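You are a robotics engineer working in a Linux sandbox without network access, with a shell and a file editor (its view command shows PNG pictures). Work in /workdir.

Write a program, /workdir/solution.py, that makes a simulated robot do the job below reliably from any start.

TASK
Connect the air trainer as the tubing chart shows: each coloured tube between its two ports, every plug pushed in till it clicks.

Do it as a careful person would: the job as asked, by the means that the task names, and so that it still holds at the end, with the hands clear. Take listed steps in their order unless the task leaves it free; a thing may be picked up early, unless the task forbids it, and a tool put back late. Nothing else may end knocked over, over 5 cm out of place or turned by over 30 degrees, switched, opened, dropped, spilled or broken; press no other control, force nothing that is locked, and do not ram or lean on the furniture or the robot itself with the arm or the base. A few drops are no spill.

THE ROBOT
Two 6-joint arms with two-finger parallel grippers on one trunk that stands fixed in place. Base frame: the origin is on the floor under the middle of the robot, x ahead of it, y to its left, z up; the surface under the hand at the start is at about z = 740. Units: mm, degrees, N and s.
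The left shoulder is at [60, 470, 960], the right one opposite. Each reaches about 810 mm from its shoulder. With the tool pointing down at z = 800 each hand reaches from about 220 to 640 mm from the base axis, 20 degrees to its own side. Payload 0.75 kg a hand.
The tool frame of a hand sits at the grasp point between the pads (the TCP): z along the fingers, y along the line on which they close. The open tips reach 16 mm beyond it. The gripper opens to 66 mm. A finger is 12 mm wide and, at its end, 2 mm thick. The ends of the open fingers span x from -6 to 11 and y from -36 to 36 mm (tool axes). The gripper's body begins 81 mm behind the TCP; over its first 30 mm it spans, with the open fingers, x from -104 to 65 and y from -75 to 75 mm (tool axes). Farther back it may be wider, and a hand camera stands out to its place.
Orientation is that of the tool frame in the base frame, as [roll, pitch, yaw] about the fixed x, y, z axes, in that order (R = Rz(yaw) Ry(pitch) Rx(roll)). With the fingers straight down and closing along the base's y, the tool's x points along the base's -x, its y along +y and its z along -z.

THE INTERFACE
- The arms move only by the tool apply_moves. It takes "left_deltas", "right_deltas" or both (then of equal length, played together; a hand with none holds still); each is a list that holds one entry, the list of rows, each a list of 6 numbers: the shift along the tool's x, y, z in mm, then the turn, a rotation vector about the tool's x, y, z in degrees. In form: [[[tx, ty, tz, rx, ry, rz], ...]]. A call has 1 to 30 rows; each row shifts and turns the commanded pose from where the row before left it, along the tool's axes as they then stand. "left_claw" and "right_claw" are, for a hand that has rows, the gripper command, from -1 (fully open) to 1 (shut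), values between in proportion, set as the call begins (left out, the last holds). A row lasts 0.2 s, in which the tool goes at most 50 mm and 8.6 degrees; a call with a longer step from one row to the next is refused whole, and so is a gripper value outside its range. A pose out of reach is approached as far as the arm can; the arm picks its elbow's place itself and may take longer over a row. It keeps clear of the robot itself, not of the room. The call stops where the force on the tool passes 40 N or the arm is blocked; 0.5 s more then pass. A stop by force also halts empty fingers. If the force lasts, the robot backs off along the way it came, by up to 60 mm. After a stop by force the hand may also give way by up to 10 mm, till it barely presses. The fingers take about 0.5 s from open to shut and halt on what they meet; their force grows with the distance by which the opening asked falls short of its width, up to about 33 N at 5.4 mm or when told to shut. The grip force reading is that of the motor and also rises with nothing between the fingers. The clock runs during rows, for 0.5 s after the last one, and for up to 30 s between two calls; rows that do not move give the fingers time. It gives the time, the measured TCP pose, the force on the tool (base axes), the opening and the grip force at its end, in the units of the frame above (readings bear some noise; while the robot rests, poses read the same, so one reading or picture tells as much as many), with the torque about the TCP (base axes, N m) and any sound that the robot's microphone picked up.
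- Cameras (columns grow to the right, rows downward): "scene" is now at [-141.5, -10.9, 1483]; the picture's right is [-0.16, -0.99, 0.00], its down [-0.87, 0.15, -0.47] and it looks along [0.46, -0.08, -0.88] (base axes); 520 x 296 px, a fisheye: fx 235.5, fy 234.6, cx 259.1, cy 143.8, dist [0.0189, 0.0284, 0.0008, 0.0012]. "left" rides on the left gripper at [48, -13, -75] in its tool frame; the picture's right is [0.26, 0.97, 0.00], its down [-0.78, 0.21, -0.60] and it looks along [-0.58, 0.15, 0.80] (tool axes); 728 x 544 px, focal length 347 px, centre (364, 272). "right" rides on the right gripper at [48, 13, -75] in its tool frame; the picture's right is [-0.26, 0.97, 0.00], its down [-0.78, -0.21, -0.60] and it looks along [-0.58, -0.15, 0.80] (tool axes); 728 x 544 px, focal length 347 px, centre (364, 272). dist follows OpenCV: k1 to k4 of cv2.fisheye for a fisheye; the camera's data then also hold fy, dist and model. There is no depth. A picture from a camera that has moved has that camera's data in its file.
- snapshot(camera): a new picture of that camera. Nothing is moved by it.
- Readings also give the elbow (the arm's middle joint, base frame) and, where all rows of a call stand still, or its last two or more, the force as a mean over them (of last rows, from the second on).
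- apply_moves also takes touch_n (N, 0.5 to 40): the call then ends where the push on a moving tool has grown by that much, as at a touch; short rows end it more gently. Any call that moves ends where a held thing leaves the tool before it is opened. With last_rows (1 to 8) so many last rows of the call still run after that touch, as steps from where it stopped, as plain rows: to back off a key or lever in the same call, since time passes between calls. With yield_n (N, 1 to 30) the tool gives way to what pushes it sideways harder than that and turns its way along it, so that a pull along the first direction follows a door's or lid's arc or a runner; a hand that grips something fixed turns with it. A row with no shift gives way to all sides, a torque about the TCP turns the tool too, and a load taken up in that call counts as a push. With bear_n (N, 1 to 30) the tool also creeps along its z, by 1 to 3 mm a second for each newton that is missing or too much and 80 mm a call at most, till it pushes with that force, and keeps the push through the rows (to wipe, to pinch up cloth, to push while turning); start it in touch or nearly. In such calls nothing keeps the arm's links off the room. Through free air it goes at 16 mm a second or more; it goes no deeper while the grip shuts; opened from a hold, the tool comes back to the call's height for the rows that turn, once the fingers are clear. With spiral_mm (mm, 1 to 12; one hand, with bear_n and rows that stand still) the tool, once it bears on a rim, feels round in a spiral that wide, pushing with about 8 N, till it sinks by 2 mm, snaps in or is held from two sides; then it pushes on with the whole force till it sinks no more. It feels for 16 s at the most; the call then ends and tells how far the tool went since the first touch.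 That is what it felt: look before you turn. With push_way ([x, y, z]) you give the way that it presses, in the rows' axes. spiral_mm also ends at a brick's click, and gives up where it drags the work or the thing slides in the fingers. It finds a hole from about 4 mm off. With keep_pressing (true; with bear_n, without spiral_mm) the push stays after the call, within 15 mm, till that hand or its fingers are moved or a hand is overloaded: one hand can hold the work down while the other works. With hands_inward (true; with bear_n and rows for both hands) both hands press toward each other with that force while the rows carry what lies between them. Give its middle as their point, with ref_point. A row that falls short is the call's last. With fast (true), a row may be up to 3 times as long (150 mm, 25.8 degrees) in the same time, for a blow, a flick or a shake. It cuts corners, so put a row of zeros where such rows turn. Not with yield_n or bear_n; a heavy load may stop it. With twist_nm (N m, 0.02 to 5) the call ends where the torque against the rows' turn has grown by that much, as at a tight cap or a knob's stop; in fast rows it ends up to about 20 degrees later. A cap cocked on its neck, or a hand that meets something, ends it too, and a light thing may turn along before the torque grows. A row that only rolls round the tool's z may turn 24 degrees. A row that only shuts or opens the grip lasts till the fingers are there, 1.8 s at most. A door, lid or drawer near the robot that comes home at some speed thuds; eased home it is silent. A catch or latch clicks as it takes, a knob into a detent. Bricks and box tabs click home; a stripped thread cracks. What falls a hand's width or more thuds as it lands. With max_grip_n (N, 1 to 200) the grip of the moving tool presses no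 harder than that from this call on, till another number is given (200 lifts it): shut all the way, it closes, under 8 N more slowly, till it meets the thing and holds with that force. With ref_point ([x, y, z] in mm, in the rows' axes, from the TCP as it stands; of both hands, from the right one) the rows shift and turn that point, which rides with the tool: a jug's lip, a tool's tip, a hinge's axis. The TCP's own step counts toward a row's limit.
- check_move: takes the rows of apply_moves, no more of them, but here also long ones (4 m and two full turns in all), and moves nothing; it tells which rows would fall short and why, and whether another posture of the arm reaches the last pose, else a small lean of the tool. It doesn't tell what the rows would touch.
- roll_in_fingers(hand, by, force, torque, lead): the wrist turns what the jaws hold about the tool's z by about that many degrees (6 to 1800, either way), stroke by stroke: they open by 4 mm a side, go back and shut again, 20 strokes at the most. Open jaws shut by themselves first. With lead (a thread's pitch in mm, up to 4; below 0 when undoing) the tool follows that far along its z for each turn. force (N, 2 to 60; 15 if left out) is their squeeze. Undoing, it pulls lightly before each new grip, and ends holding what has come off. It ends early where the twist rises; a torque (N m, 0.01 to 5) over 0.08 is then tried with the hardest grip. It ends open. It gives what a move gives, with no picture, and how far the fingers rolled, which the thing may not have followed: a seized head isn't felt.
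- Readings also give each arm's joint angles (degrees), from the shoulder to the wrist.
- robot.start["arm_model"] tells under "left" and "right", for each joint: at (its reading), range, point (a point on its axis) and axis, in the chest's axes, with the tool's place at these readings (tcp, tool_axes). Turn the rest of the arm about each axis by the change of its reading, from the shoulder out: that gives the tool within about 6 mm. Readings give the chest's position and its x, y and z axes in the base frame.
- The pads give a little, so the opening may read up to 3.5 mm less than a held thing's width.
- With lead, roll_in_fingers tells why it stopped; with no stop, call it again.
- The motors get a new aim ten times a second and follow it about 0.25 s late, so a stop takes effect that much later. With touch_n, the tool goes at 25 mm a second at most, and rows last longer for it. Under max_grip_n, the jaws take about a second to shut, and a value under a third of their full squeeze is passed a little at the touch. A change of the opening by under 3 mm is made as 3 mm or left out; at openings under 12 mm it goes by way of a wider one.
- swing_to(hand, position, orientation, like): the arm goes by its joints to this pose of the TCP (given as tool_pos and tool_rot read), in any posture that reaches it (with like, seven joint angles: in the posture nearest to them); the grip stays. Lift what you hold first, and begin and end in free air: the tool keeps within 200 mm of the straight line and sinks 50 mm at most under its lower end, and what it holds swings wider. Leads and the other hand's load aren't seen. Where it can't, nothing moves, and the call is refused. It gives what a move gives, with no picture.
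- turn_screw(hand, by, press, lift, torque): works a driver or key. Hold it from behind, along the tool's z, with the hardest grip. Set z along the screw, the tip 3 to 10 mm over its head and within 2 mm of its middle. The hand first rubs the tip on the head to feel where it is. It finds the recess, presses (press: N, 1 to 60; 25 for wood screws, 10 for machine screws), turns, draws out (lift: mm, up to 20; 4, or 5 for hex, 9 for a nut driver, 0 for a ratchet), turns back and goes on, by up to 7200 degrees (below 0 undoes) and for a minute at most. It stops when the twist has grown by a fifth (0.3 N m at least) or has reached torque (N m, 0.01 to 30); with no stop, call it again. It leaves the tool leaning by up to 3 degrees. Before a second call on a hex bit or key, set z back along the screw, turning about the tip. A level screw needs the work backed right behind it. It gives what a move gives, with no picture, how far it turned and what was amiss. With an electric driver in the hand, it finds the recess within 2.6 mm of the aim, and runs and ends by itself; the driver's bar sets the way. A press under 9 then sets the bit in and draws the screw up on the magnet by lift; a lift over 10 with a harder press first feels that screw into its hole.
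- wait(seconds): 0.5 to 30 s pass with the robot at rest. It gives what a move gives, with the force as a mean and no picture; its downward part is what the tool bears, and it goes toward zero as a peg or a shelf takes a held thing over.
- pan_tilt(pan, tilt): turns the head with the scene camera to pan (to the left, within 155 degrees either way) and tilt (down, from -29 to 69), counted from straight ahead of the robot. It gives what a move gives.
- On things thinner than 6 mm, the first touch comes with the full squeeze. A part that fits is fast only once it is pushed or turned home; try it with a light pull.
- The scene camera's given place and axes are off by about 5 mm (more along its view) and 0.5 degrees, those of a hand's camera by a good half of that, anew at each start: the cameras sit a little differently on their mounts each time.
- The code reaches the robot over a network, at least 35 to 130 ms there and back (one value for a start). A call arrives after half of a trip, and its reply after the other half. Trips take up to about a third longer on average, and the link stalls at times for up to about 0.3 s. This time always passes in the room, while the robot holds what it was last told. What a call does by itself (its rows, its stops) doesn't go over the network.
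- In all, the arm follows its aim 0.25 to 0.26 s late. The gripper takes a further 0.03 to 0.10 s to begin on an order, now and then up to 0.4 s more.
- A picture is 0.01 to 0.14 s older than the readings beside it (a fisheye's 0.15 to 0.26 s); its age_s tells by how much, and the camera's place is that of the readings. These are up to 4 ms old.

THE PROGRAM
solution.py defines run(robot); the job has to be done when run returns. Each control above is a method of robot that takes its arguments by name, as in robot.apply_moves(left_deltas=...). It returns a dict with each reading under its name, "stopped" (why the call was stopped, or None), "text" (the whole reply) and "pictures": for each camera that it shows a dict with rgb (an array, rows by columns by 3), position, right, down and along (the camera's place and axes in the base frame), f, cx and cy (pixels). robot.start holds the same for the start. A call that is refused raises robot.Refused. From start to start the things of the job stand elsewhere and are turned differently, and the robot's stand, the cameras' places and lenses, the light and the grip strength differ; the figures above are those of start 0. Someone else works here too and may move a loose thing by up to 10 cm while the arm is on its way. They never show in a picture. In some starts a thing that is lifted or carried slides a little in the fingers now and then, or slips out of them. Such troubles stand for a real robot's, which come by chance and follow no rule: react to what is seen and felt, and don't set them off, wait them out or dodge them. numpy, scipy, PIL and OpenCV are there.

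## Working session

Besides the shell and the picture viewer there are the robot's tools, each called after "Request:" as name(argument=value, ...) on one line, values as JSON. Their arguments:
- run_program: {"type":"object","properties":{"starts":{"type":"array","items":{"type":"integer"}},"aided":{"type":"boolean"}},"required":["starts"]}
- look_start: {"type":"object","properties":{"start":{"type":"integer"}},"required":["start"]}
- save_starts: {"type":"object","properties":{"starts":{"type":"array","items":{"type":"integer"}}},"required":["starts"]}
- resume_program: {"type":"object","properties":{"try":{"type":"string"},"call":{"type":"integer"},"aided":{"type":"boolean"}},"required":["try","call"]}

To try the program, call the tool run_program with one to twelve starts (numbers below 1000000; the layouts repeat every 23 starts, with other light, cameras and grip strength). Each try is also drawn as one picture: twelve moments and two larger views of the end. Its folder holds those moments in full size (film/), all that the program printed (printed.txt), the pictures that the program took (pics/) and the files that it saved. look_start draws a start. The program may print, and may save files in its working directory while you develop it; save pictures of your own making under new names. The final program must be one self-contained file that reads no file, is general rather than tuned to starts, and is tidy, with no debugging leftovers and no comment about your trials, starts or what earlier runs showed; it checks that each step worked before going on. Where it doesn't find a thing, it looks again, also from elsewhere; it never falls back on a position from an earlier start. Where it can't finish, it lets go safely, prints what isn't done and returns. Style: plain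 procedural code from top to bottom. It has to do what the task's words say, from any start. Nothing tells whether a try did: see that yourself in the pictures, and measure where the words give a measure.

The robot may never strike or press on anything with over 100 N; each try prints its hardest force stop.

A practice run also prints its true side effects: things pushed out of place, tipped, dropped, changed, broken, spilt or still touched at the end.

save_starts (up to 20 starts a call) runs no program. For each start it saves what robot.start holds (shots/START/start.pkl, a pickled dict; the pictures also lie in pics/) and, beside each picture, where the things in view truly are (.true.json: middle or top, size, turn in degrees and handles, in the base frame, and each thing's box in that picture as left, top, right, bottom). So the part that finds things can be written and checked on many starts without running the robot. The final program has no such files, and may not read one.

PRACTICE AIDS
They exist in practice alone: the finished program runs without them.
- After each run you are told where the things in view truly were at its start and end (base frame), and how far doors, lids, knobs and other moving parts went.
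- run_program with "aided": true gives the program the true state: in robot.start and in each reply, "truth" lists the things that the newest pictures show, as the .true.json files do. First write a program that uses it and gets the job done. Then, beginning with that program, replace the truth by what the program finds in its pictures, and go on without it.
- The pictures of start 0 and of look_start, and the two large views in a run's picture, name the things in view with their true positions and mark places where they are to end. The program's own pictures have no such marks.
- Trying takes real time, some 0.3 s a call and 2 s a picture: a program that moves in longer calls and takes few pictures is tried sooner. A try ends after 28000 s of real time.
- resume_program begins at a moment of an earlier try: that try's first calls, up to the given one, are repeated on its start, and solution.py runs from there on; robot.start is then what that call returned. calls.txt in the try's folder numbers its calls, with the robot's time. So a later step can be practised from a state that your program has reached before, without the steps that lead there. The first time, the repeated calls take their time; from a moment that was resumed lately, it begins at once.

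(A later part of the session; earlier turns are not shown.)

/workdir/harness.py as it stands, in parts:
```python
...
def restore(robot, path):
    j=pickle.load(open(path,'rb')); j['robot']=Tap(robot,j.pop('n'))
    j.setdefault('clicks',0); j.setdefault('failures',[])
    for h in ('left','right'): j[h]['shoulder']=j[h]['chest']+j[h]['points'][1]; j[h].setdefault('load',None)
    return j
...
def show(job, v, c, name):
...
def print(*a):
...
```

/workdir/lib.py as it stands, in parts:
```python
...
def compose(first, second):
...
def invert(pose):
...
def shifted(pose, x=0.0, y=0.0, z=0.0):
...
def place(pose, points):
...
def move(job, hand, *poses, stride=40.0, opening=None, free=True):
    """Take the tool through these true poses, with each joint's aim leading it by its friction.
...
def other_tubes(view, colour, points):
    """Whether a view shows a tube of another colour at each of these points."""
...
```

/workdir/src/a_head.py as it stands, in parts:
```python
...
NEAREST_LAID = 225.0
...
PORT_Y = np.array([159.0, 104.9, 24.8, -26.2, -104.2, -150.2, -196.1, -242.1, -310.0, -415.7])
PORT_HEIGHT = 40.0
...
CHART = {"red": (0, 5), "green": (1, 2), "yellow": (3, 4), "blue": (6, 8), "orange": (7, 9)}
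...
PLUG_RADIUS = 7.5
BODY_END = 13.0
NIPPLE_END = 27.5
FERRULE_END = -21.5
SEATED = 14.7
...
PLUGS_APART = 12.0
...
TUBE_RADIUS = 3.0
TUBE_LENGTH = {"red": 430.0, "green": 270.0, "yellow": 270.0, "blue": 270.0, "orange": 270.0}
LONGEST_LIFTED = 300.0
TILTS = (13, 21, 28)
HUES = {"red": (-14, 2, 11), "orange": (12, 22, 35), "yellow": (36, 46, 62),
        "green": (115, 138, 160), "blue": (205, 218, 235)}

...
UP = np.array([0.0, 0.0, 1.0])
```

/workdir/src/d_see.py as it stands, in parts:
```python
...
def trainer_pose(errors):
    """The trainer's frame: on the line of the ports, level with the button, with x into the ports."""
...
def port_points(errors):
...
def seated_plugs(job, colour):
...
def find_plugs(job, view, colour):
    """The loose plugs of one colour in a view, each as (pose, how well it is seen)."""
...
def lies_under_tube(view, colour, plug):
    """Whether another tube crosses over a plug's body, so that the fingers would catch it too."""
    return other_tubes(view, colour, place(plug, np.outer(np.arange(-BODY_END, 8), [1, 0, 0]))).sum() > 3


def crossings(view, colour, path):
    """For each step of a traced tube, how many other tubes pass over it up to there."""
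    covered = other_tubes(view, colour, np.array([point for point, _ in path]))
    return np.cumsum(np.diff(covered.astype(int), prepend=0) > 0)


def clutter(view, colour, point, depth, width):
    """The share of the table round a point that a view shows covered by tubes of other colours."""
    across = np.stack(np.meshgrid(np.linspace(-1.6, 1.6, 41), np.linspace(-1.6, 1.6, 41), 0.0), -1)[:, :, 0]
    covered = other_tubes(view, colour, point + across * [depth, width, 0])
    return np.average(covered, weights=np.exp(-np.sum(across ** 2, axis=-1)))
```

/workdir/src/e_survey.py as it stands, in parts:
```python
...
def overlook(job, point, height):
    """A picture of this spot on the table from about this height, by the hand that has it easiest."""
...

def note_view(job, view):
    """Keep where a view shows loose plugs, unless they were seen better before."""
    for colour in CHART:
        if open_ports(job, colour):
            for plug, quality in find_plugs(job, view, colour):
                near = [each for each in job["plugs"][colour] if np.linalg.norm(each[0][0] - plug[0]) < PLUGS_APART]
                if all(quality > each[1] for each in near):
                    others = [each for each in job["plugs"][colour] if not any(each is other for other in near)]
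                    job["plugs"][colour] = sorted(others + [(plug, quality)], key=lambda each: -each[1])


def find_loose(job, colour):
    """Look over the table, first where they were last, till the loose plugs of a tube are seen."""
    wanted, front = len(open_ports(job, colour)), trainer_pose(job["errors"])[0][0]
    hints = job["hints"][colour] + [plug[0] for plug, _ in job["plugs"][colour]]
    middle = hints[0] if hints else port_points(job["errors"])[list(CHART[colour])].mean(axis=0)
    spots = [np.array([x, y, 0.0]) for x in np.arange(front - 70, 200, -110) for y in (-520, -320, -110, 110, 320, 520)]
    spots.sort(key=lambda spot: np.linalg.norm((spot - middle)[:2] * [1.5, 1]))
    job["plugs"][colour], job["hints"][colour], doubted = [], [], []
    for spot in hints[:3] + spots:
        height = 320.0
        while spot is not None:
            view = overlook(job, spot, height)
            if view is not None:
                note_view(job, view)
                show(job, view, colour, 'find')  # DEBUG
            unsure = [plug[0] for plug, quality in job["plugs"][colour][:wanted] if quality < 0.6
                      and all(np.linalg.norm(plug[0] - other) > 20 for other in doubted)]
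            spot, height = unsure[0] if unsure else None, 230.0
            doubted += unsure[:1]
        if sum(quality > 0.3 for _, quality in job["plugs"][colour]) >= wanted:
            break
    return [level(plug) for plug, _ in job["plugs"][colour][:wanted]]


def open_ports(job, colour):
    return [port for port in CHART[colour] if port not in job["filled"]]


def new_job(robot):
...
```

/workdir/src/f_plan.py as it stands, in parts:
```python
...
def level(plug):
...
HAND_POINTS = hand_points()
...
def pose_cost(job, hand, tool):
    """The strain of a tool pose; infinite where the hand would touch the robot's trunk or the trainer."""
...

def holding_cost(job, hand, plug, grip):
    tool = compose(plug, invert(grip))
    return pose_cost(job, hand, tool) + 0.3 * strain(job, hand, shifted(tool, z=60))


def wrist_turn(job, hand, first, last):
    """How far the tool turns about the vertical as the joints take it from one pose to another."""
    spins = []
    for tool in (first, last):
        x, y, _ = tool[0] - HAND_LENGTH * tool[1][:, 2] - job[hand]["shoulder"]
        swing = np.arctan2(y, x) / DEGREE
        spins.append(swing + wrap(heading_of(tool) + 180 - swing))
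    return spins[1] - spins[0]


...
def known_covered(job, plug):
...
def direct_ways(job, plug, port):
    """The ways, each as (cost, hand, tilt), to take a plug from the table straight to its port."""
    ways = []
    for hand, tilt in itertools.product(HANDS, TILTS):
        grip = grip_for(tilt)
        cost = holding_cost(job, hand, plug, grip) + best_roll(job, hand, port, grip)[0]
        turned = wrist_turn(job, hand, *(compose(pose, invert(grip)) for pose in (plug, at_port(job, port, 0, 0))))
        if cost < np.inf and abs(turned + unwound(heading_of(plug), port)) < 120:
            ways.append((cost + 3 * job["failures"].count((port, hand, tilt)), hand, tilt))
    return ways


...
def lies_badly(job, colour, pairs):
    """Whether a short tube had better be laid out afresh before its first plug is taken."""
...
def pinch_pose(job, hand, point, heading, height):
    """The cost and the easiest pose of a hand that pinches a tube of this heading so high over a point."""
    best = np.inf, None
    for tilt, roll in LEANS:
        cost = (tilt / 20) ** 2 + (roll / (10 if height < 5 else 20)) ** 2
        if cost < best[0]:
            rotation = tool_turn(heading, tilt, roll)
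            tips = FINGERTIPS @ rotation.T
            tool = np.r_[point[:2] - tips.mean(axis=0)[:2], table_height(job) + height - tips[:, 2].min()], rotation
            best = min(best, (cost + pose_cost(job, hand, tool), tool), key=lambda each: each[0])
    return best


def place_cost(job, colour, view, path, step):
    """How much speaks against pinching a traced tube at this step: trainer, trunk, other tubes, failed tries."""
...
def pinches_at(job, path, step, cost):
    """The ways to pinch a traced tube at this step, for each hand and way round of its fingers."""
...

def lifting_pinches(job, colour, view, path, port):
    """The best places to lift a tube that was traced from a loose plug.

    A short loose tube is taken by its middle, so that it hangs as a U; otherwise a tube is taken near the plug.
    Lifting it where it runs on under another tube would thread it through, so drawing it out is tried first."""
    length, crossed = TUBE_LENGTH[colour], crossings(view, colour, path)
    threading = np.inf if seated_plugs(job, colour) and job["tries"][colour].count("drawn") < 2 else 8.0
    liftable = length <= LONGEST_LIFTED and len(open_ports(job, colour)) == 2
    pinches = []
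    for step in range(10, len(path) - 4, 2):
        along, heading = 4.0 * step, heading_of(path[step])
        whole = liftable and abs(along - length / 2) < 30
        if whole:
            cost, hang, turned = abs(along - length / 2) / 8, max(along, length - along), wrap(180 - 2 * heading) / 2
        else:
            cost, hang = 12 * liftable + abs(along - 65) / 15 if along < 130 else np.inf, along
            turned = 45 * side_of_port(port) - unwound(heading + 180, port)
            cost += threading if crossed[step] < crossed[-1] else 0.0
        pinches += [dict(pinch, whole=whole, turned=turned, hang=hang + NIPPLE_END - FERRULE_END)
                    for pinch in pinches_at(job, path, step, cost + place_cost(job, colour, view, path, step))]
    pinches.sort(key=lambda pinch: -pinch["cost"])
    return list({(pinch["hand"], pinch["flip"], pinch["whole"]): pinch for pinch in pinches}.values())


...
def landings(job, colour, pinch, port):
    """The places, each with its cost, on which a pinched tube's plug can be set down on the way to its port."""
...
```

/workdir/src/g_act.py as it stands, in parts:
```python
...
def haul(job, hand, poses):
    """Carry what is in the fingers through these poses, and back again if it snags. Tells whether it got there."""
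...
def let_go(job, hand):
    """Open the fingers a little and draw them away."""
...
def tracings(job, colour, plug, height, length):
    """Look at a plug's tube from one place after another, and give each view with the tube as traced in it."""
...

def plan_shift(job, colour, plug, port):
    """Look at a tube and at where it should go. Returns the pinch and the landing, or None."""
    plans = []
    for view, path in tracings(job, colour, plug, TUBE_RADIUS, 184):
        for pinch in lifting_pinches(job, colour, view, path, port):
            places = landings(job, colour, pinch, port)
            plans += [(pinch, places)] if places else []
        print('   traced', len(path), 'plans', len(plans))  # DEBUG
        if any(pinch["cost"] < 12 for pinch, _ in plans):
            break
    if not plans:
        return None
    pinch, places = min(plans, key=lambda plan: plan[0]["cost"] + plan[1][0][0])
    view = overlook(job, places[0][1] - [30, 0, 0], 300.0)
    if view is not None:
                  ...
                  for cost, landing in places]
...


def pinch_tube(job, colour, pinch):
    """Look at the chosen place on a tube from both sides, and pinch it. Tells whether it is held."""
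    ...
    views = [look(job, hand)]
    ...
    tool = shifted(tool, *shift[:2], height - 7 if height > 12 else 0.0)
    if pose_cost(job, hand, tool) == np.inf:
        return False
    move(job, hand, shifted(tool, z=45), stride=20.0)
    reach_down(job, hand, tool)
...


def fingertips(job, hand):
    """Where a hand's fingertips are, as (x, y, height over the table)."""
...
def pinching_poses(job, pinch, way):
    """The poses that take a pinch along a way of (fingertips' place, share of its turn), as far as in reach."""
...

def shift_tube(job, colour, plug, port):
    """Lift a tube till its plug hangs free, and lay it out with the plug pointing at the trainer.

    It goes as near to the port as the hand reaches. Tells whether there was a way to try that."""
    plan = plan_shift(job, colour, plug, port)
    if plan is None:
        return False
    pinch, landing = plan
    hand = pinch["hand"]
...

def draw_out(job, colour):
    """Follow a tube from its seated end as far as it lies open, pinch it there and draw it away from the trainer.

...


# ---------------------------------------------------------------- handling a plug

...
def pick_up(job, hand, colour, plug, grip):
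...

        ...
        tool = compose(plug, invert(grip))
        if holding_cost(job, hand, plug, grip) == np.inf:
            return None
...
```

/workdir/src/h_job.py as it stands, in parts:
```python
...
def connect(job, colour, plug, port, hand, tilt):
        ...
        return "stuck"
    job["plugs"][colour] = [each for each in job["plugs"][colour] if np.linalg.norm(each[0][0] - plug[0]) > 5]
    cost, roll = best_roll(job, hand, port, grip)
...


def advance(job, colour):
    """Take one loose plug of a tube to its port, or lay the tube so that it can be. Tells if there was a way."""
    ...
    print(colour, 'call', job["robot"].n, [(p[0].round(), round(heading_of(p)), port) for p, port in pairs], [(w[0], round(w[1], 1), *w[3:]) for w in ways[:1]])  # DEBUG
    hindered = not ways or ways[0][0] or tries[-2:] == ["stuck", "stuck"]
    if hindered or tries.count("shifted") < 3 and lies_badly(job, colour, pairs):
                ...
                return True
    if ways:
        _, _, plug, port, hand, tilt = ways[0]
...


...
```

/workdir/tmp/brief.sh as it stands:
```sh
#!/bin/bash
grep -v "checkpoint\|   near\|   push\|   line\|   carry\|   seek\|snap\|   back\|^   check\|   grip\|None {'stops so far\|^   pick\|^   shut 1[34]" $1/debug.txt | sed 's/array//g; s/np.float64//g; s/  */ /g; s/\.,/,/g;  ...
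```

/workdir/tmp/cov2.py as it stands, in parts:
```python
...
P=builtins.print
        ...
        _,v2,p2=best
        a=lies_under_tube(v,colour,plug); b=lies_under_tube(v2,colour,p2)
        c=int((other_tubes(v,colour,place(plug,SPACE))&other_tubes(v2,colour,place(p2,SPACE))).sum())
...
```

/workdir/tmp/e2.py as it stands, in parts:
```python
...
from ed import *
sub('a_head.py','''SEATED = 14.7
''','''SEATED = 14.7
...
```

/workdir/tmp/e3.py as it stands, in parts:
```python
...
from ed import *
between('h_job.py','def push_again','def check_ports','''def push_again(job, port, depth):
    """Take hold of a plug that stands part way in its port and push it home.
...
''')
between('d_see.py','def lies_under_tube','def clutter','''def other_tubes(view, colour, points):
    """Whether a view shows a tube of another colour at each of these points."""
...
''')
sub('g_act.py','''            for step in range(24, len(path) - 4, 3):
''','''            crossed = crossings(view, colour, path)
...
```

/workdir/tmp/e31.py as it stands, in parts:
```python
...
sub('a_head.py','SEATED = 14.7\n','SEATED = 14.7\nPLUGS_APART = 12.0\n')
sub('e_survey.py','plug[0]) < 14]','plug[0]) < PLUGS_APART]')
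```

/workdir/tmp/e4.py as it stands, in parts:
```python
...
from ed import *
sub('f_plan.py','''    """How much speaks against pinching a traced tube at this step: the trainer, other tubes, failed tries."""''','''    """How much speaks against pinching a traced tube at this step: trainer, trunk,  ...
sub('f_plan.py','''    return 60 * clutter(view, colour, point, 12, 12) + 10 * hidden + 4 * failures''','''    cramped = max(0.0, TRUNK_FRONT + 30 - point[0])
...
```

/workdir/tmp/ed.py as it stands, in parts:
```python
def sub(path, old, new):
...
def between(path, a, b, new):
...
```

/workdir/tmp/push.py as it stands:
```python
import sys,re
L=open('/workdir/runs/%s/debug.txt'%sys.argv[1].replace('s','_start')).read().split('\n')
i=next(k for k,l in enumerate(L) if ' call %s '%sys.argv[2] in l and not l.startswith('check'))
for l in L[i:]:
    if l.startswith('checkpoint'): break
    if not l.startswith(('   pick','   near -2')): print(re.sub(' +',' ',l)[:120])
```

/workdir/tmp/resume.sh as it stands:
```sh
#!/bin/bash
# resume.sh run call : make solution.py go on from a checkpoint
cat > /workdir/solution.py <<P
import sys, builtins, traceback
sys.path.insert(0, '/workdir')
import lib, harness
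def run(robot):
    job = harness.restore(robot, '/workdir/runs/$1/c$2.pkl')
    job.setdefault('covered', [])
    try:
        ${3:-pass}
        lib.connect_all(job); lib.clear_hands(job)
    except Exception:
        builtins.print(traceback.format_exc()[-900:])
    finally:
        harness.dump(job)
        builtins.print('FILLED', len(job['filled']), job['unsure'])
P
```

View /workdir/tmp/m.png

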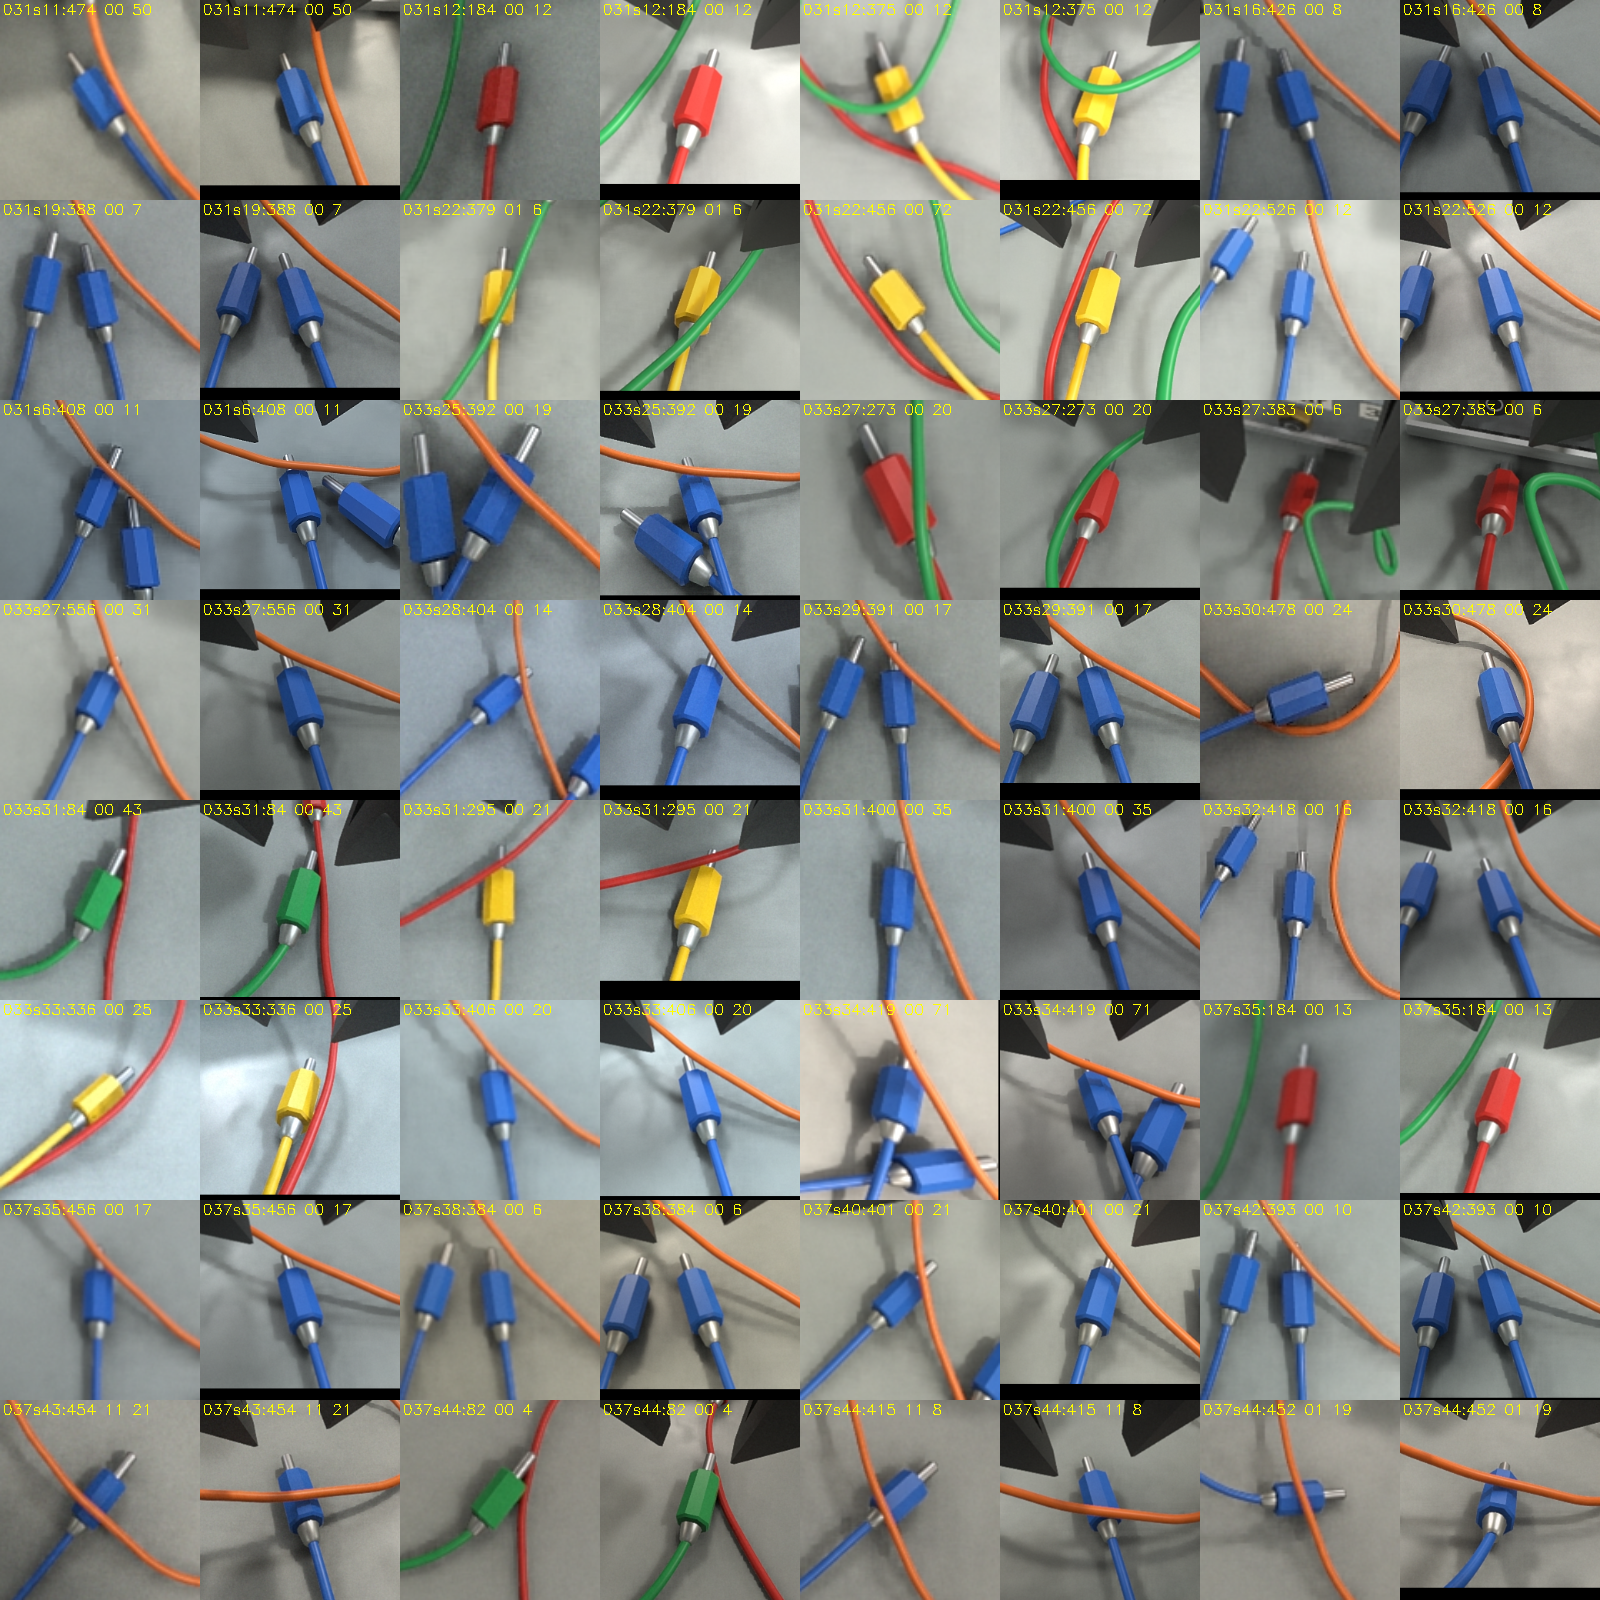

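```bash
cd /workdir && python3 - <<'E'
s=open('tmp/cov2.py').read()
i=s.index("        a=lies_under_tube"); 
s=s[:i]+'''        TOP=np.array([(x,y,3) for x in range(-13,7) for y in (-5,-2.5,0,2.5,5)],float)
        a=other_tubes(v,colour,place(plug,TOP)).mean(); b=other_tubes(v2,colour,place(p2,TOP)).mean()
        if a or b: P(d[5:].replace('_start','s'),k,colour,'%.2f %.2f'%(a,b),fs[i+1].split('_')[-1][:-4],end=' | ')
'''
open('tmp/cov3.py','w').write(s)
E
python3 tmp/cov3.py 031 033 037
```

```text
031s12 375 yellow 0.17 0.06 find | 031s13 349 yellow 0.01 0.00 find | 031s13 386 yellow 0.01 0.00 held | 031s22 379 yellow 0.10 0.16 held | 033s25 392 blue 0.00 0.06 held | 033s27 273 red 0.02 0.23 held | 033s27 346 red 0.02 0.00 find | 033s27 383 red 0.00 0.03 held | 037s37 287 yellow 0.00 0.01 held | 037s43 454 blue 0.27 0.22 find | 037s44 415 blue 0.27 0.24 find | 037s44 452 blue 0.09 0.21 find | 
```

```bash
cd /workdir && cat > tmp/e5.py <<'E'
import sys; sys.path.insert(0,'/workdir/tmp')
from ed import *
sub('d_see.py','''    return other_tubes(view, colour, place(plug, np.outer(np.arange(-BODY_END, 8), [1, 0, 0]))).sum() > 3
''','''    top = [(x, y, 3) for x in range(-13, 7) for y in (-5, -2.5, 0, 2.5, 5)]
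    return other_tubes(view, colour, place(plug, top)).mean() > 0.12
''')
between('e_survey.py','def note_view','def open_ports','''def note_view(job, view):
    """Keep where a view shows loose plugs, unless they were seen better before."""
    for colour in CHART:
        for plug, quality in find_plugs(job, view, colour) if open_ports(job, colour) else ():
            noted = job["plugs"][colour]
            same = [np.linalg.norm(note["plug"][0] - plug[0]) < PLUGS_APART for note in noted]
            if all(quality > note["quality"] for note in itertools.compress(noted, same)):
                noted = [note for note, replaced in zip(noted, same) if not replaced]
                noted.append({"plug": level(plug), "quality": quality, "covered": lies_under_tube(view, colour, level(plug))})
                job["plugs"][colour] = sorted(noted, key=lambda note: -note["quality"])


def find_loose(job, colour):
    """Look over the table, first where they were last, till the loose plugs of a tube are seen."""
    wanted, front = len(open_ports(job, colour)), trainer_pose(job["errors"])[0][0]
    hints = job["hints"][colour] + [note["plug"][0] for note in job["plugs"][colour]]
    middle = hints[0] if hints else port_points(job["errors"])[list(CHART[colour])].mean(axis=0)
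    spots = [np.array([x, y, 0.0]) for x in np.arange(front - 70, 200, -110) for y in (-520, -320, -110, 110, 320, 520)]
    spots.sort(key=lambda spot: np.linalg.norm((spot - middle)[:2] * [1.5, 1]))
    job["plugs"][colour], job["hints"][colour], doubted = [], [], []
    for spot in hints[:3] + spots:
        height = 320.0
        while spot is not None:
            view = overlook(job, spot, height)
            if view is not None:
                note_view(job, view)
                show(job, view, colour, 'find')  # DEBUG
            unsure = [note["plug"][0] for note in job["plugs"][colour][:wanted] if note["quality"] < 0.6
                      and all(np.linalg.norm(note["plug"][0] - other) > 20 for other in doubted)]
            spot, height = unsure[0] if unsure else None, 230.0
            doubted += unsure[:1]
        if sum(note["quality"] > 0.3 for note in job["plugs"][colour]) >= wanted:
            break
    found = job["plugs"][colour][:wanted]
    job["covered"] += [note["plug"][0] for note in found if note["covered"]]
    return [note["plug"] for note in found]


''')
sub('h_job.py','''[each for each in job["plugs"][colour] if np.linalg.norm(each[0][0] - plug[0]) > 5]''','''[note for note in job["plugs"][colour] if note["plug"] is not plug]''')

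sub('f_plan.py','''def holding_cost(''','''def meets_plug(job, tool):
    """Whether a hand that comes down to this pose would meet a plug that stands in its port."""
    x, y, z = place(compose(invert(trainer_pose(job["errors"])), tool), HAND_POINTS).T
    low = y[(x > SEATED - NIPPLE_END + FERRULE_END - 4) & (z < PLUG_RADIUS + 5)]
    return np.any(np.abs(low[:, None] - PORT_Y[list(job["filled"])]) < PLUG_RADIUS + 6)


def holding_cost(''')
sub('f_plan.py','''def wrist_turn(''','''def taking_cost(job, hand, plug, grip):
    return np.inf if meets_plug(job, compose(plug, invert(grip))) else holding_cost(job, hand, plug, grip)


def pinching_cost(job, hand, tool):
    return np.inf if meets_plug(job, tool) else pose_cost(job, hand, tool)


def wrist_turn(''')
sub('f_plan.py','''        cost = holding_cost(job, hand, plug, grip) + best_roll''','''        cost = taking_cost(job, hand, plug, grip) + best_roll''')
sub('f_plan.py','''(cost + pose_cost(job, hand, tool), tool)''','''(cost + pinching_cost(job, hand, tool), tool)''')
sub('g_act.py','''    if pose_cost(job, hand, tool) == np.inf:
        return False
    move(job, hand, shifted(tool, z=45)''','''    if pinching_cost(job, hand, tool) == np.inf:
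        return False
    move(job, hand, shifted(tool, z=45)''')
sub('g_act.py','''        if holding_cost(job, hand, plug, grip) == np.inf:''','''        if taking_cost(job, hand, plug, grip) == np.inf:''')

between('d_see.py','def crossings','def clutter','''def crossings(view, colour, path):
    """The steps of a traced tube at which it goes in under another tube."""
    covered = other_tubes(view, colour, np.array([point for point, _ in path]))
    return np.flatnonzero(np.diff(covered.astype(int), prepend=0) > 0)


''')
sub('f_plan.py','''    A short loose tube is taken by its middle, so that it hangs as a U; otherwise a tube is taken near the plug.
    Lifting it where it runs on under another tube would thread it through, so drawing it out is tried first."""
    length, crossed = TUBE_LENGTH[colour], crossings(view, colour, path)
    threading = np.inf if seated_plugs(job, colour) and job["tries"][colour].count("drawn") < 2 else 8.0
''','''    A short loose tube is taken by its middle, so that it hangs as a U; otherwise a tube is taken near the plug,
    and past the last step where it goes under another tube, through which it would else be threaded."""
    length = TUBE_LENGTH[colour]
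''')
sub('f_plan.py','''def lifting_pinches(job, colour, view, path, port):''','''def lifting_pinches(job, colour, view, path, port, last_crossing):''')
sub('f_plan.py','''            cost += threading if crossed[step] < crossed[-1] else 0.0
''','''            cost += AWKWARD * (step < last_crossing)
''')
sub('a_head.py','''TILTS = (13, 21, 28)
''','''TILTS = (13, 21, 28)
AWKWARD = 18.0
''')
between('g_act.py','def plan_shift','    view = overlook(job, places','''def plan_shift(job, colour, plug, port, dearest):
    """Look at a tube and at where it should go. Returns the pinch and the landing, or None."""
    plans, last_crossing = [], 0
    for view, path in tracings(job, colour, plug, TUBE_RADIUS, 184):
        last_crossing = max([last_crossing, *crossings(view, colour, path)])
        for pinch in lifting_pinches(job, colour, view, path, port, last_crossing):
            places = landings(job, colour, pinch, port) if pinch["cost"] < dearest else None
            plans += [(pinch, places)] if places else []
        print('   traced', len(path), 'plans', len(plans), 'crossing', last_crossing)  # DEBUG
        if any(pinch["cost"] < 12 for pinch, _ in plans):
            break
    if not plans:
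        return None
    pinch, places = min(plans, key=lambda plan: plan[0]["cost"] + plan[1][0][0])
''')
sub('g_act.py','''def shift_tube(job, colour, plug, port):''','''def shift_tube(job, colour, plug, port, dearest=np.inf):''')
sub('g_act.py','''    plan = plan_shift(job, colour, plug, port)
    if plan is None:
        return False
''','''    plan = plan_shift(job, colour, plug, port, dearest)
    if plan is None:
        return False
    job["tries"][colour].append("shifted")
''')
between('g_act.py','def draw_out','# ---------------------------------------------------------------- handling a plug','''def drags_at(job, path, step, cost, goal):
    """The ways to pinch a traced tube at this step and drag that place low over the table to a goal."""
    goal = np.array([max(goal[0], NEAREST_LAID), goal[1], 15.0])
    drags = [dict(pinch, goal=goal, turned=0.0) for pinch in pinches_at(job, path, step, cost)]
    for drag in drags:
        drag["cost"] += pinch_pose(job, drag["hand"], goal, drag["heading"], goal[2])[0]
    return [drag for drag in drags if drag["cost"] < np.inf]


def drag_tube(job, colour, drags):
    """Do the easiest of these drags. Tells whether there was one to try."""
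    if not drags:
        return False
    drag = min(drags, key=lambda each: each["cost"])
    hand = drag["hand"]
    job["tries"][colour].append("dragged")
    print('   draw', hand, 4 * drag["step"], drag["stretch"][4][0], round(drag["heading"]), 'cost %.1f' % drag["cost"], 'to', drag["goal"])  # DEBUG
    if pinch_tube(job, colour, drag):
        start = fingertips(job, hand) + 12 * UP
        points = np.linspace(start, drag["goal"], 2 + int(np.linalg.norm(drag["goal"] - start) / 20))
        if haul(job, hand, pinching_poses(job, drag, [(point, 0.0) for point in points])):
            job["failures"].pop()
        job["hints"][colour].insert(0, fingertips(job, hand) + [40, 0, 0])
        let_go(job, hand)
    return True


def draw_clear(job, colour, plug):
    """Pinch a tube close behind its plug and draw the plug backwards from under what hangs over it."""
    for view, path in tracings(job, colour, plug, TUBE_RADIUS, 80):
        drags = []
        for step in range(4, len(path) - 4, 2):
            cost = place_cost(job, colour, view, path, step) + step / 3
            drags += drags_at(job, path, step, cost, place(path[step], [45, 0, 0]) - [20, 0, 0])
        if drag_tube(job, colour, [drag for drag in drags if drag["cost"] < AWKWARD]):
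            return True
    return False


def draw_out(job, colour):
    """Follow a tube from its seated end as far as it lies open, pinch it there and draw it away from the trainer.

    That brings out a loose plug that is hidden or cornered."""
    drags = []
    for plug in seated_plugs(job, colour):
        for view, path in tracings(job, colour, plug, PORT_HEIGHT / 2, TUBE_LENGTH[colour] - 40):
            crossed = crossings(view, colour, path)
            for step in range(24, len(path) - 4, 3):
                cost = place_cost(job, colour, view, path, step) + 25 * np.sum(crossed <= step) - step / 2
                drags += drags_at(job, path, step, cost, place(plug, [FERRULE_END + 40 - 4 * step, 0, 0]))
    return drag_tube(job, colour, drags)


''')
sub('h_job.py','''def advance(job, colour):''','''def free_tube(job, colour, pairs):
    """Move a tube whose plugs can't be taken as they lie, by the gentlest means first. Tells if there was one."""
    dragging = job["tries"][colour][-2:] != ["dragged", "dragged"]
    return (dragging and any(known_covered(job, plug) and draw_clear(job, colour, plug) for plug, _ in pairs)
            or any(shift_tube(job, colour, *pair, AWKWARD) for pair in pairs)
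            or dragging and draw_out(job, colour)
            or any(shift_tube(job, colour, *pair) for pair in pairs))


def advance(job, colour):''')
between('h_job.py','    hindered = not ways','    if ways:','''    if not ways or ways[0][0] or tries[-2:] == ["stuck", "stuck"]:
        if free_tube(job, colour, pairs):
            return True
    elif tries.count("shifted") < 3 and lies_badly(job, colour, pairs):
        if any(shift_tube(job, colour, *pair) for pair in pairs):
            return True
''')
E
python3 tmp/e5.py && ./build.sh && python3 - <<'E'
s=open('/workdir/harness.py').read()
s=s.replace("    j.setdefault('clicks',0);","    j['plugs']={c:[e if isinstance(e,dict) else {'plug':e[0],'quality':e[1],'covered':False} for e in v] for c,v in j['plugs'].items()}\n    j.setdefault('clicks',0);")
open('/workdir/harness.py','w').write(s)
E
ls runs/037_start44/c4*.pkl runs/037_start50/c2*.pkl; tmp/resume.sh 037_start44 447
```

```text
runs/037_start44/c409.pkl
runs/037_start44/c415.pkl
runs/037_start44/c447.pkl
runs/037_start44/c460.pkl
runs/037_start44/c469.pkl
runs/037_start44/c491.pkl
runs/037_start50/c225.pkl
runs/037_start50/c254.pkl
runs/037_start50/c283.pkl
runs/037_start50/c288.pkl
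```

Request:
resume_program(try="037_start44", call=447)

```text
start 44: the program ran to its end; ended at 666 s after 76 calls; force stops 0; side effects: none; picture: runs/038_start44/film.png
truly, at the start (base frame, mm): red link tube middle [308.0, 202.0, 743.0]; red tube plug middle [468.0, 245.0, 747.0], turned -119.0 degrees; red tube plug middle [395.0, 114.0, 747.0], turned -119.0 degrees; green link tube middle [274.0, 285.0, 743.0]; green tube plug middle [337.0, 356.0, 747.0], turned -62.0 degrees; green tube plug middle [368.0, 296.0, 747.0], turned -62.0 degrees; yellow link tube middle [391.0, -218.0, 743.0]; yellow tube plug middle [462.0, -155.0, 747.0], turned -70.0 degrees; yellow tube plug middle [486.0, -219.0, 747.0], turned -70.0 degrees; blue link tube middle [321.0, 507.0, 743.0]; blue tube plug middle [419.0, 490.0, 747.0], turned -120.0 degrees; blue tube plug middle [385.0, 431.0, 747.0], turned -120.0 degrees; orange link tube middle [351.0, 63.0, 743.0]; orange tube plug middle [459.0, 34.0, 747.0], turned -122.0 degrees; orange tube plug middle [422.0, -23.0, 747.0], turned -122.0 degrees; start valve button middle [567.0, 263.0, 830.0], slid to -0.0 (shut 0.0, open 5.0)
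truly, at the end (base frame, mm): red link tube middle [406.0, 254.0, 757.0]; red tube plug middle [509.0, 113.0, 780.0], turned -90.0 degrees; green link tube middle [422.0, 329.0, 767.0]; green tube plug middle [509.0, 368.0, 780.0], turned -90.0 degrees; green tube plug middle [509.0, 288.0, 780.0], turned -90.0 degrees; yellow link tube middle [422.0, 198.0, 770.0]; yellow tube plug middle [509.0, 237.0, 780.0], turned -90.0 degrees; yellow tube plug middle [509.0, 159.0, 780.0], turned -90.0 degrees; blue link tube middle [432.0, 12.0, 766.0]; blue tube plug middle [509.0, -47.0, 780.0], turned -90.0 degrees; blue tube plug middle [509.0, 67.0, 780.0], turned -90.0 degrees; orange link tube middle [413.0, -66.0, 760.0]; orange tube plug middle [509.0, 21.0, 780.0], turned -90.0 degrees; start valve button middle [567.0, 263.0, 830.0], slid to -0.0 (shut 0.0, open 5.0)
truly, parts that move: start valve button slides from 0 (shut) to 5 (open) mm: -0 at the start, -0 to -0 on the way, -0 at the end
FILLED 10 set()
```

```bash
cd /workdir && tmp/brief.sh runs/038_start44; tmp/resume.sh 037_start50 225
```

```text
blue call 450 [[407, -6, 748], -68, 8] [True, 4.5, 8, 'left', 28]
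 draw left 16 [399.2 29.5 743.4] 85 cost 1.4 to [383.4 74.3 15. ]
 aside [-4.5, 0.4, 0. ], 19.0
 shut 1.9 miss [ 0.2 0.4 0.4 -0.1 -0.1 0. ]
blue call 472 [[364, -4, 747], -127, 8] [False, 4.3, 8, 'left', 28]
```

Request:
resume_program(try="037_start50", call=225)

```text
start 50: the program ran to its end; ended at 861 s after 511 calls; force stops 0; side effects: none; picture: runs/039_start50/film.png
truly, at the start (base frame, mm): red link tube middle [329.0, 142.0, 744.0]; red tube plug middle [479.0, 153.0, 747.0], turned -117.0 degrees; red tube plug middle [411.0, 18.0, 747.0], turned -114.0 degrees; green link tube middle [307.0, 94.0, 745.0]; green tube plug middle [378.0, 164.0, 747.0], turned -63.0 degrees; green tube plug middle [399.0, 92.0, 748.0], turned -68.0 degrees; yellow link tube middle [366.0, -252.0, 743.0]; yellow tube plug middle [460.0, -235.0, 747.0], turned -100.0 degrees; yellow tube plug middle [447.0, -302.0, 747.0], turned -100.0 degrees; blue link tube middle [335.0, 433.0, 743.0]; blue tube plug middle [433.0, 452.0, 747.0], turned -99.0 degrees; blue tube plug middle [422.0, 385.0, 747.0], turned -99.0 degrees; orange link tube middle [299.0, -169.0, 743.0]; orange tube plug middle [382.0, -94.0, 747.0], turned -65.0 degrees; orange tube plug middle [410.0, -155.0, 747.0], turned -65.0 degrees; start valve button middle [567.0, 163.0, 830.0], slid to -0.0 (shut 0.0, open 5.0)
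truly, at the end (base frame, mm): red link tube middle [406.0, 152.0, 760.0]; red tube plug middle [509.0, 322.0, 780.0], turned -89.0 degrees; red tube plug middle [509.0, 13.0, 780.0], turned -90.0 degrees; green link tube middle [428.0, 205.0, 772.0]; green tube plug middle [509.0, 268.0, 780.0], turned -89.0 degrees; green tube plug middle [508.0, 188.0, 780.0], turned -90.0 degrees; yellow link tube middle [425.0, 104.0, 767.0]; yellow tube plug middle [509.0, 137.0, 780.0], turned -90.0 degrees; yellow tube plug middle [509.0, 59.0, 780.0], turned -90.0 degrees; blue link tube middle [420.0, -87.0, 766.0]; blue tube plug middle [509.0, -33.0, 780.0], turned -90.0 degrees; blue tube plug middle [509.0, -147.0, 780.0], turned -91.0 degrees; orange link tube middle [422.0, -176.0, 761.0]; orange tube plug middle [509.0, -79.0, 780.0], turned -89.0 degrees; orange tube plug middle [509.0, -253.0, 780.0], turned -90.0 degrees
truly, parts that move: start valve button slides from 0 (shut) to 5 (open) mm: -0 at the start, -0 to -0 on the way, -0 at the end
FILLED 10 set()
```

```bash
cd /workdir && tmp/brief.sh runs/039_start50; cp dev_solution.py solution.py
```

```text
red call 228 [[497, 138, 746], -83, 0] []
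 traced 40 plans 0 crossing 32
 traced 43 plans 0 crossing 35
 traced 25 plans 0 crossing 35
 traced 47 plans 0 crossing 35
 draw left 204 [375.9 161. 760.2] 275 cost -25.5 to [318.5 13.5 15. ]
 aside [ 4.5, 0.4, -0. ], 7.0
 shut 1.9 miss [ 0.6 -0.6 0.2 -0.1 -0.2 0.3]
red call 270 [[410, 282, 749], 59, 0] [False, 0.5, 0, 'left', 21]
yellow call 306 [[ 457, -232, 747], -9, 3, [ 445, -300, 752], -10, 4] [False, 27.9, 4, 'right', 28]
 traced 47 plans 4 crossing 6
 shift right whole 136 [ 314.1 -239.1 743.2] 80 10 cost 0.1 to [446. 99.8 740.2]
 aside [-1. , 0.2, -0. ], 3.0
 shut 2.2 miss [ 0.3 -0.1 0.6 0. -0. -0. ]
yellow call 339 [[413, 70, 749], 4, 4, [383, 205, 749], 42, 3] [False, 0.0, 4, 'left', 21]
yellow call 370 [[380, 206, 753], 39, 3] [False, 0.0, 3, 'left', 21]
 FAILED stuck
yellow call 386 [[384, 200, 752], 57, 3] [False, 0.8, 3, 'left', 28]
 FAILED missed
yellow call 411 [[429, 146, 749], 19, 3] [False, 1.0, 3, 'left', 13]
 shut 2.5 miss [ 0.9 0.6 0.9 0.2 -0. 0.1]
 FAILED stuck
yellow call 422 [[428, 156, 748], 40, 3] [False, 3.0, 3, 'left', 21]
 FAILED missed
yellow call 452 [[438, 160, 745], 42, 3] [False, 3.8, 3, 'left', 28]
 FAILED missed
yellow call 477 [[449, 146, 749], 28, 3] [False, 4.0, 3, 'left', 13]
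 FAILED missed
yellow call 523 [[454, 135, 749], -8, 3] [False, 6.0, 3, 'left', 21]
blue call 556 [[414, 386, 750], -9, 8, [425, 453, 749], -9, 6] [False, 32.5, 6, 'left', 13]
 traced 47 plans 4 crossing 0
 shift left whole 136 [271.3 428.6 743.2] 284 -14 cost 1.6 to [430.9 -48.2 740.2]
 aside [-0, -0, 0], -1.0
 shut 2.8 miss [ 0.2 -1.2 0.8 -0.1 0.3 -0.2]
blue call 609 [[413, -81, 748], -30, 6, [ 396, -103, 748], -10, 8] [False, 0.5, 6, 'right', 21]
blue call 645 [[ 395, -105, 748], -7, 8] [False, 0.0, 8, 'right', 21]
 shut 15.5 miss [ 1.9 1.3 2.6 0.3 -0.2 0.6]
 FAILED missed
blue call 671 [[ 435, -132, 748], -38, 8] [True, 0.8, 8, 'right', 28]
 draw right 16 [ 406. -109.4 743.1] 145 cost 1.3 to [349.1 -83.6 15. ]
 aside [-0, -0, 0], 13.0
 shut 1.9 miss [ 0.1 -0.2 0.8 -0.1 -0. -0.1]
blue call 693 [[ 378, -111, 747], -49, 8] [False, 0.8, 8, 'right', 28]
```

```bash
cd /workdir && for c in 370 386 422 452; do python3 tmp/push.py 039s50 $c | cut -c1-100 | head -12; done; python3 tmp/v3.py 039s50 4 0.5 339 370 372 378 386 394 399 411 422 430 435 452
```

```text
yellow call 370 [(array([380., 206., 753.]), 39, 3)] [(False, np.float64(0.0), 3, 'left', 21)]
 shut 13.9 miss [ 1.2 -1.5 1.9 -0.2 -0.3 -0.1]
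 FAILED stuck
yellow call 386 [(array([384., 200., 752.]), 57, 3)] [(False, np.float64(0.8), 3, 'left', 28)]
 shut 14.6 miss [ 2.5 -2.2 2.5 -0.1 -0.4 -0.4]
 grip [ 4.1 -0.5 -7.1 -0.5 2.5 1.7]
 check [3] {2: 13.5, 3: 0.0, 4: 14.3}
 FAILED missed
yellow call 422 [(array([428., 156., 748.]), 40, 3)] [(False, np.float64(3.0), 3, 'left', 21)]
 shut 13.9 miss [-1.3 0.9 -0.5 0.3 0.4 0. ]
 grip [ 1.3 -0.5 -1. -1. -1.5 0.4]
 check [3] {2: 14.0, 3: 0.0, 4: 14.7}
 FAILED missed
yellow call 452 [(array([438., 160., 745.]), 42, 3)] [(False, np.float64(3.8), 3, 'left', 28)]
 shut 13.9 miss [-0.3 -0.2 0.3 -0. 0.2 0. ]
 grip [ 3. -0.2 -4. -3.3 14.9 -0.2]
 line -38 False grip change [ -2.2 -0.5 3.8 2.1 -16.2 0.3] tip [-43.9 -6.4 9.6]
 check [3] {2: 13.4, 3: 0.0, 4: 14.4}
 FAILED missed
```

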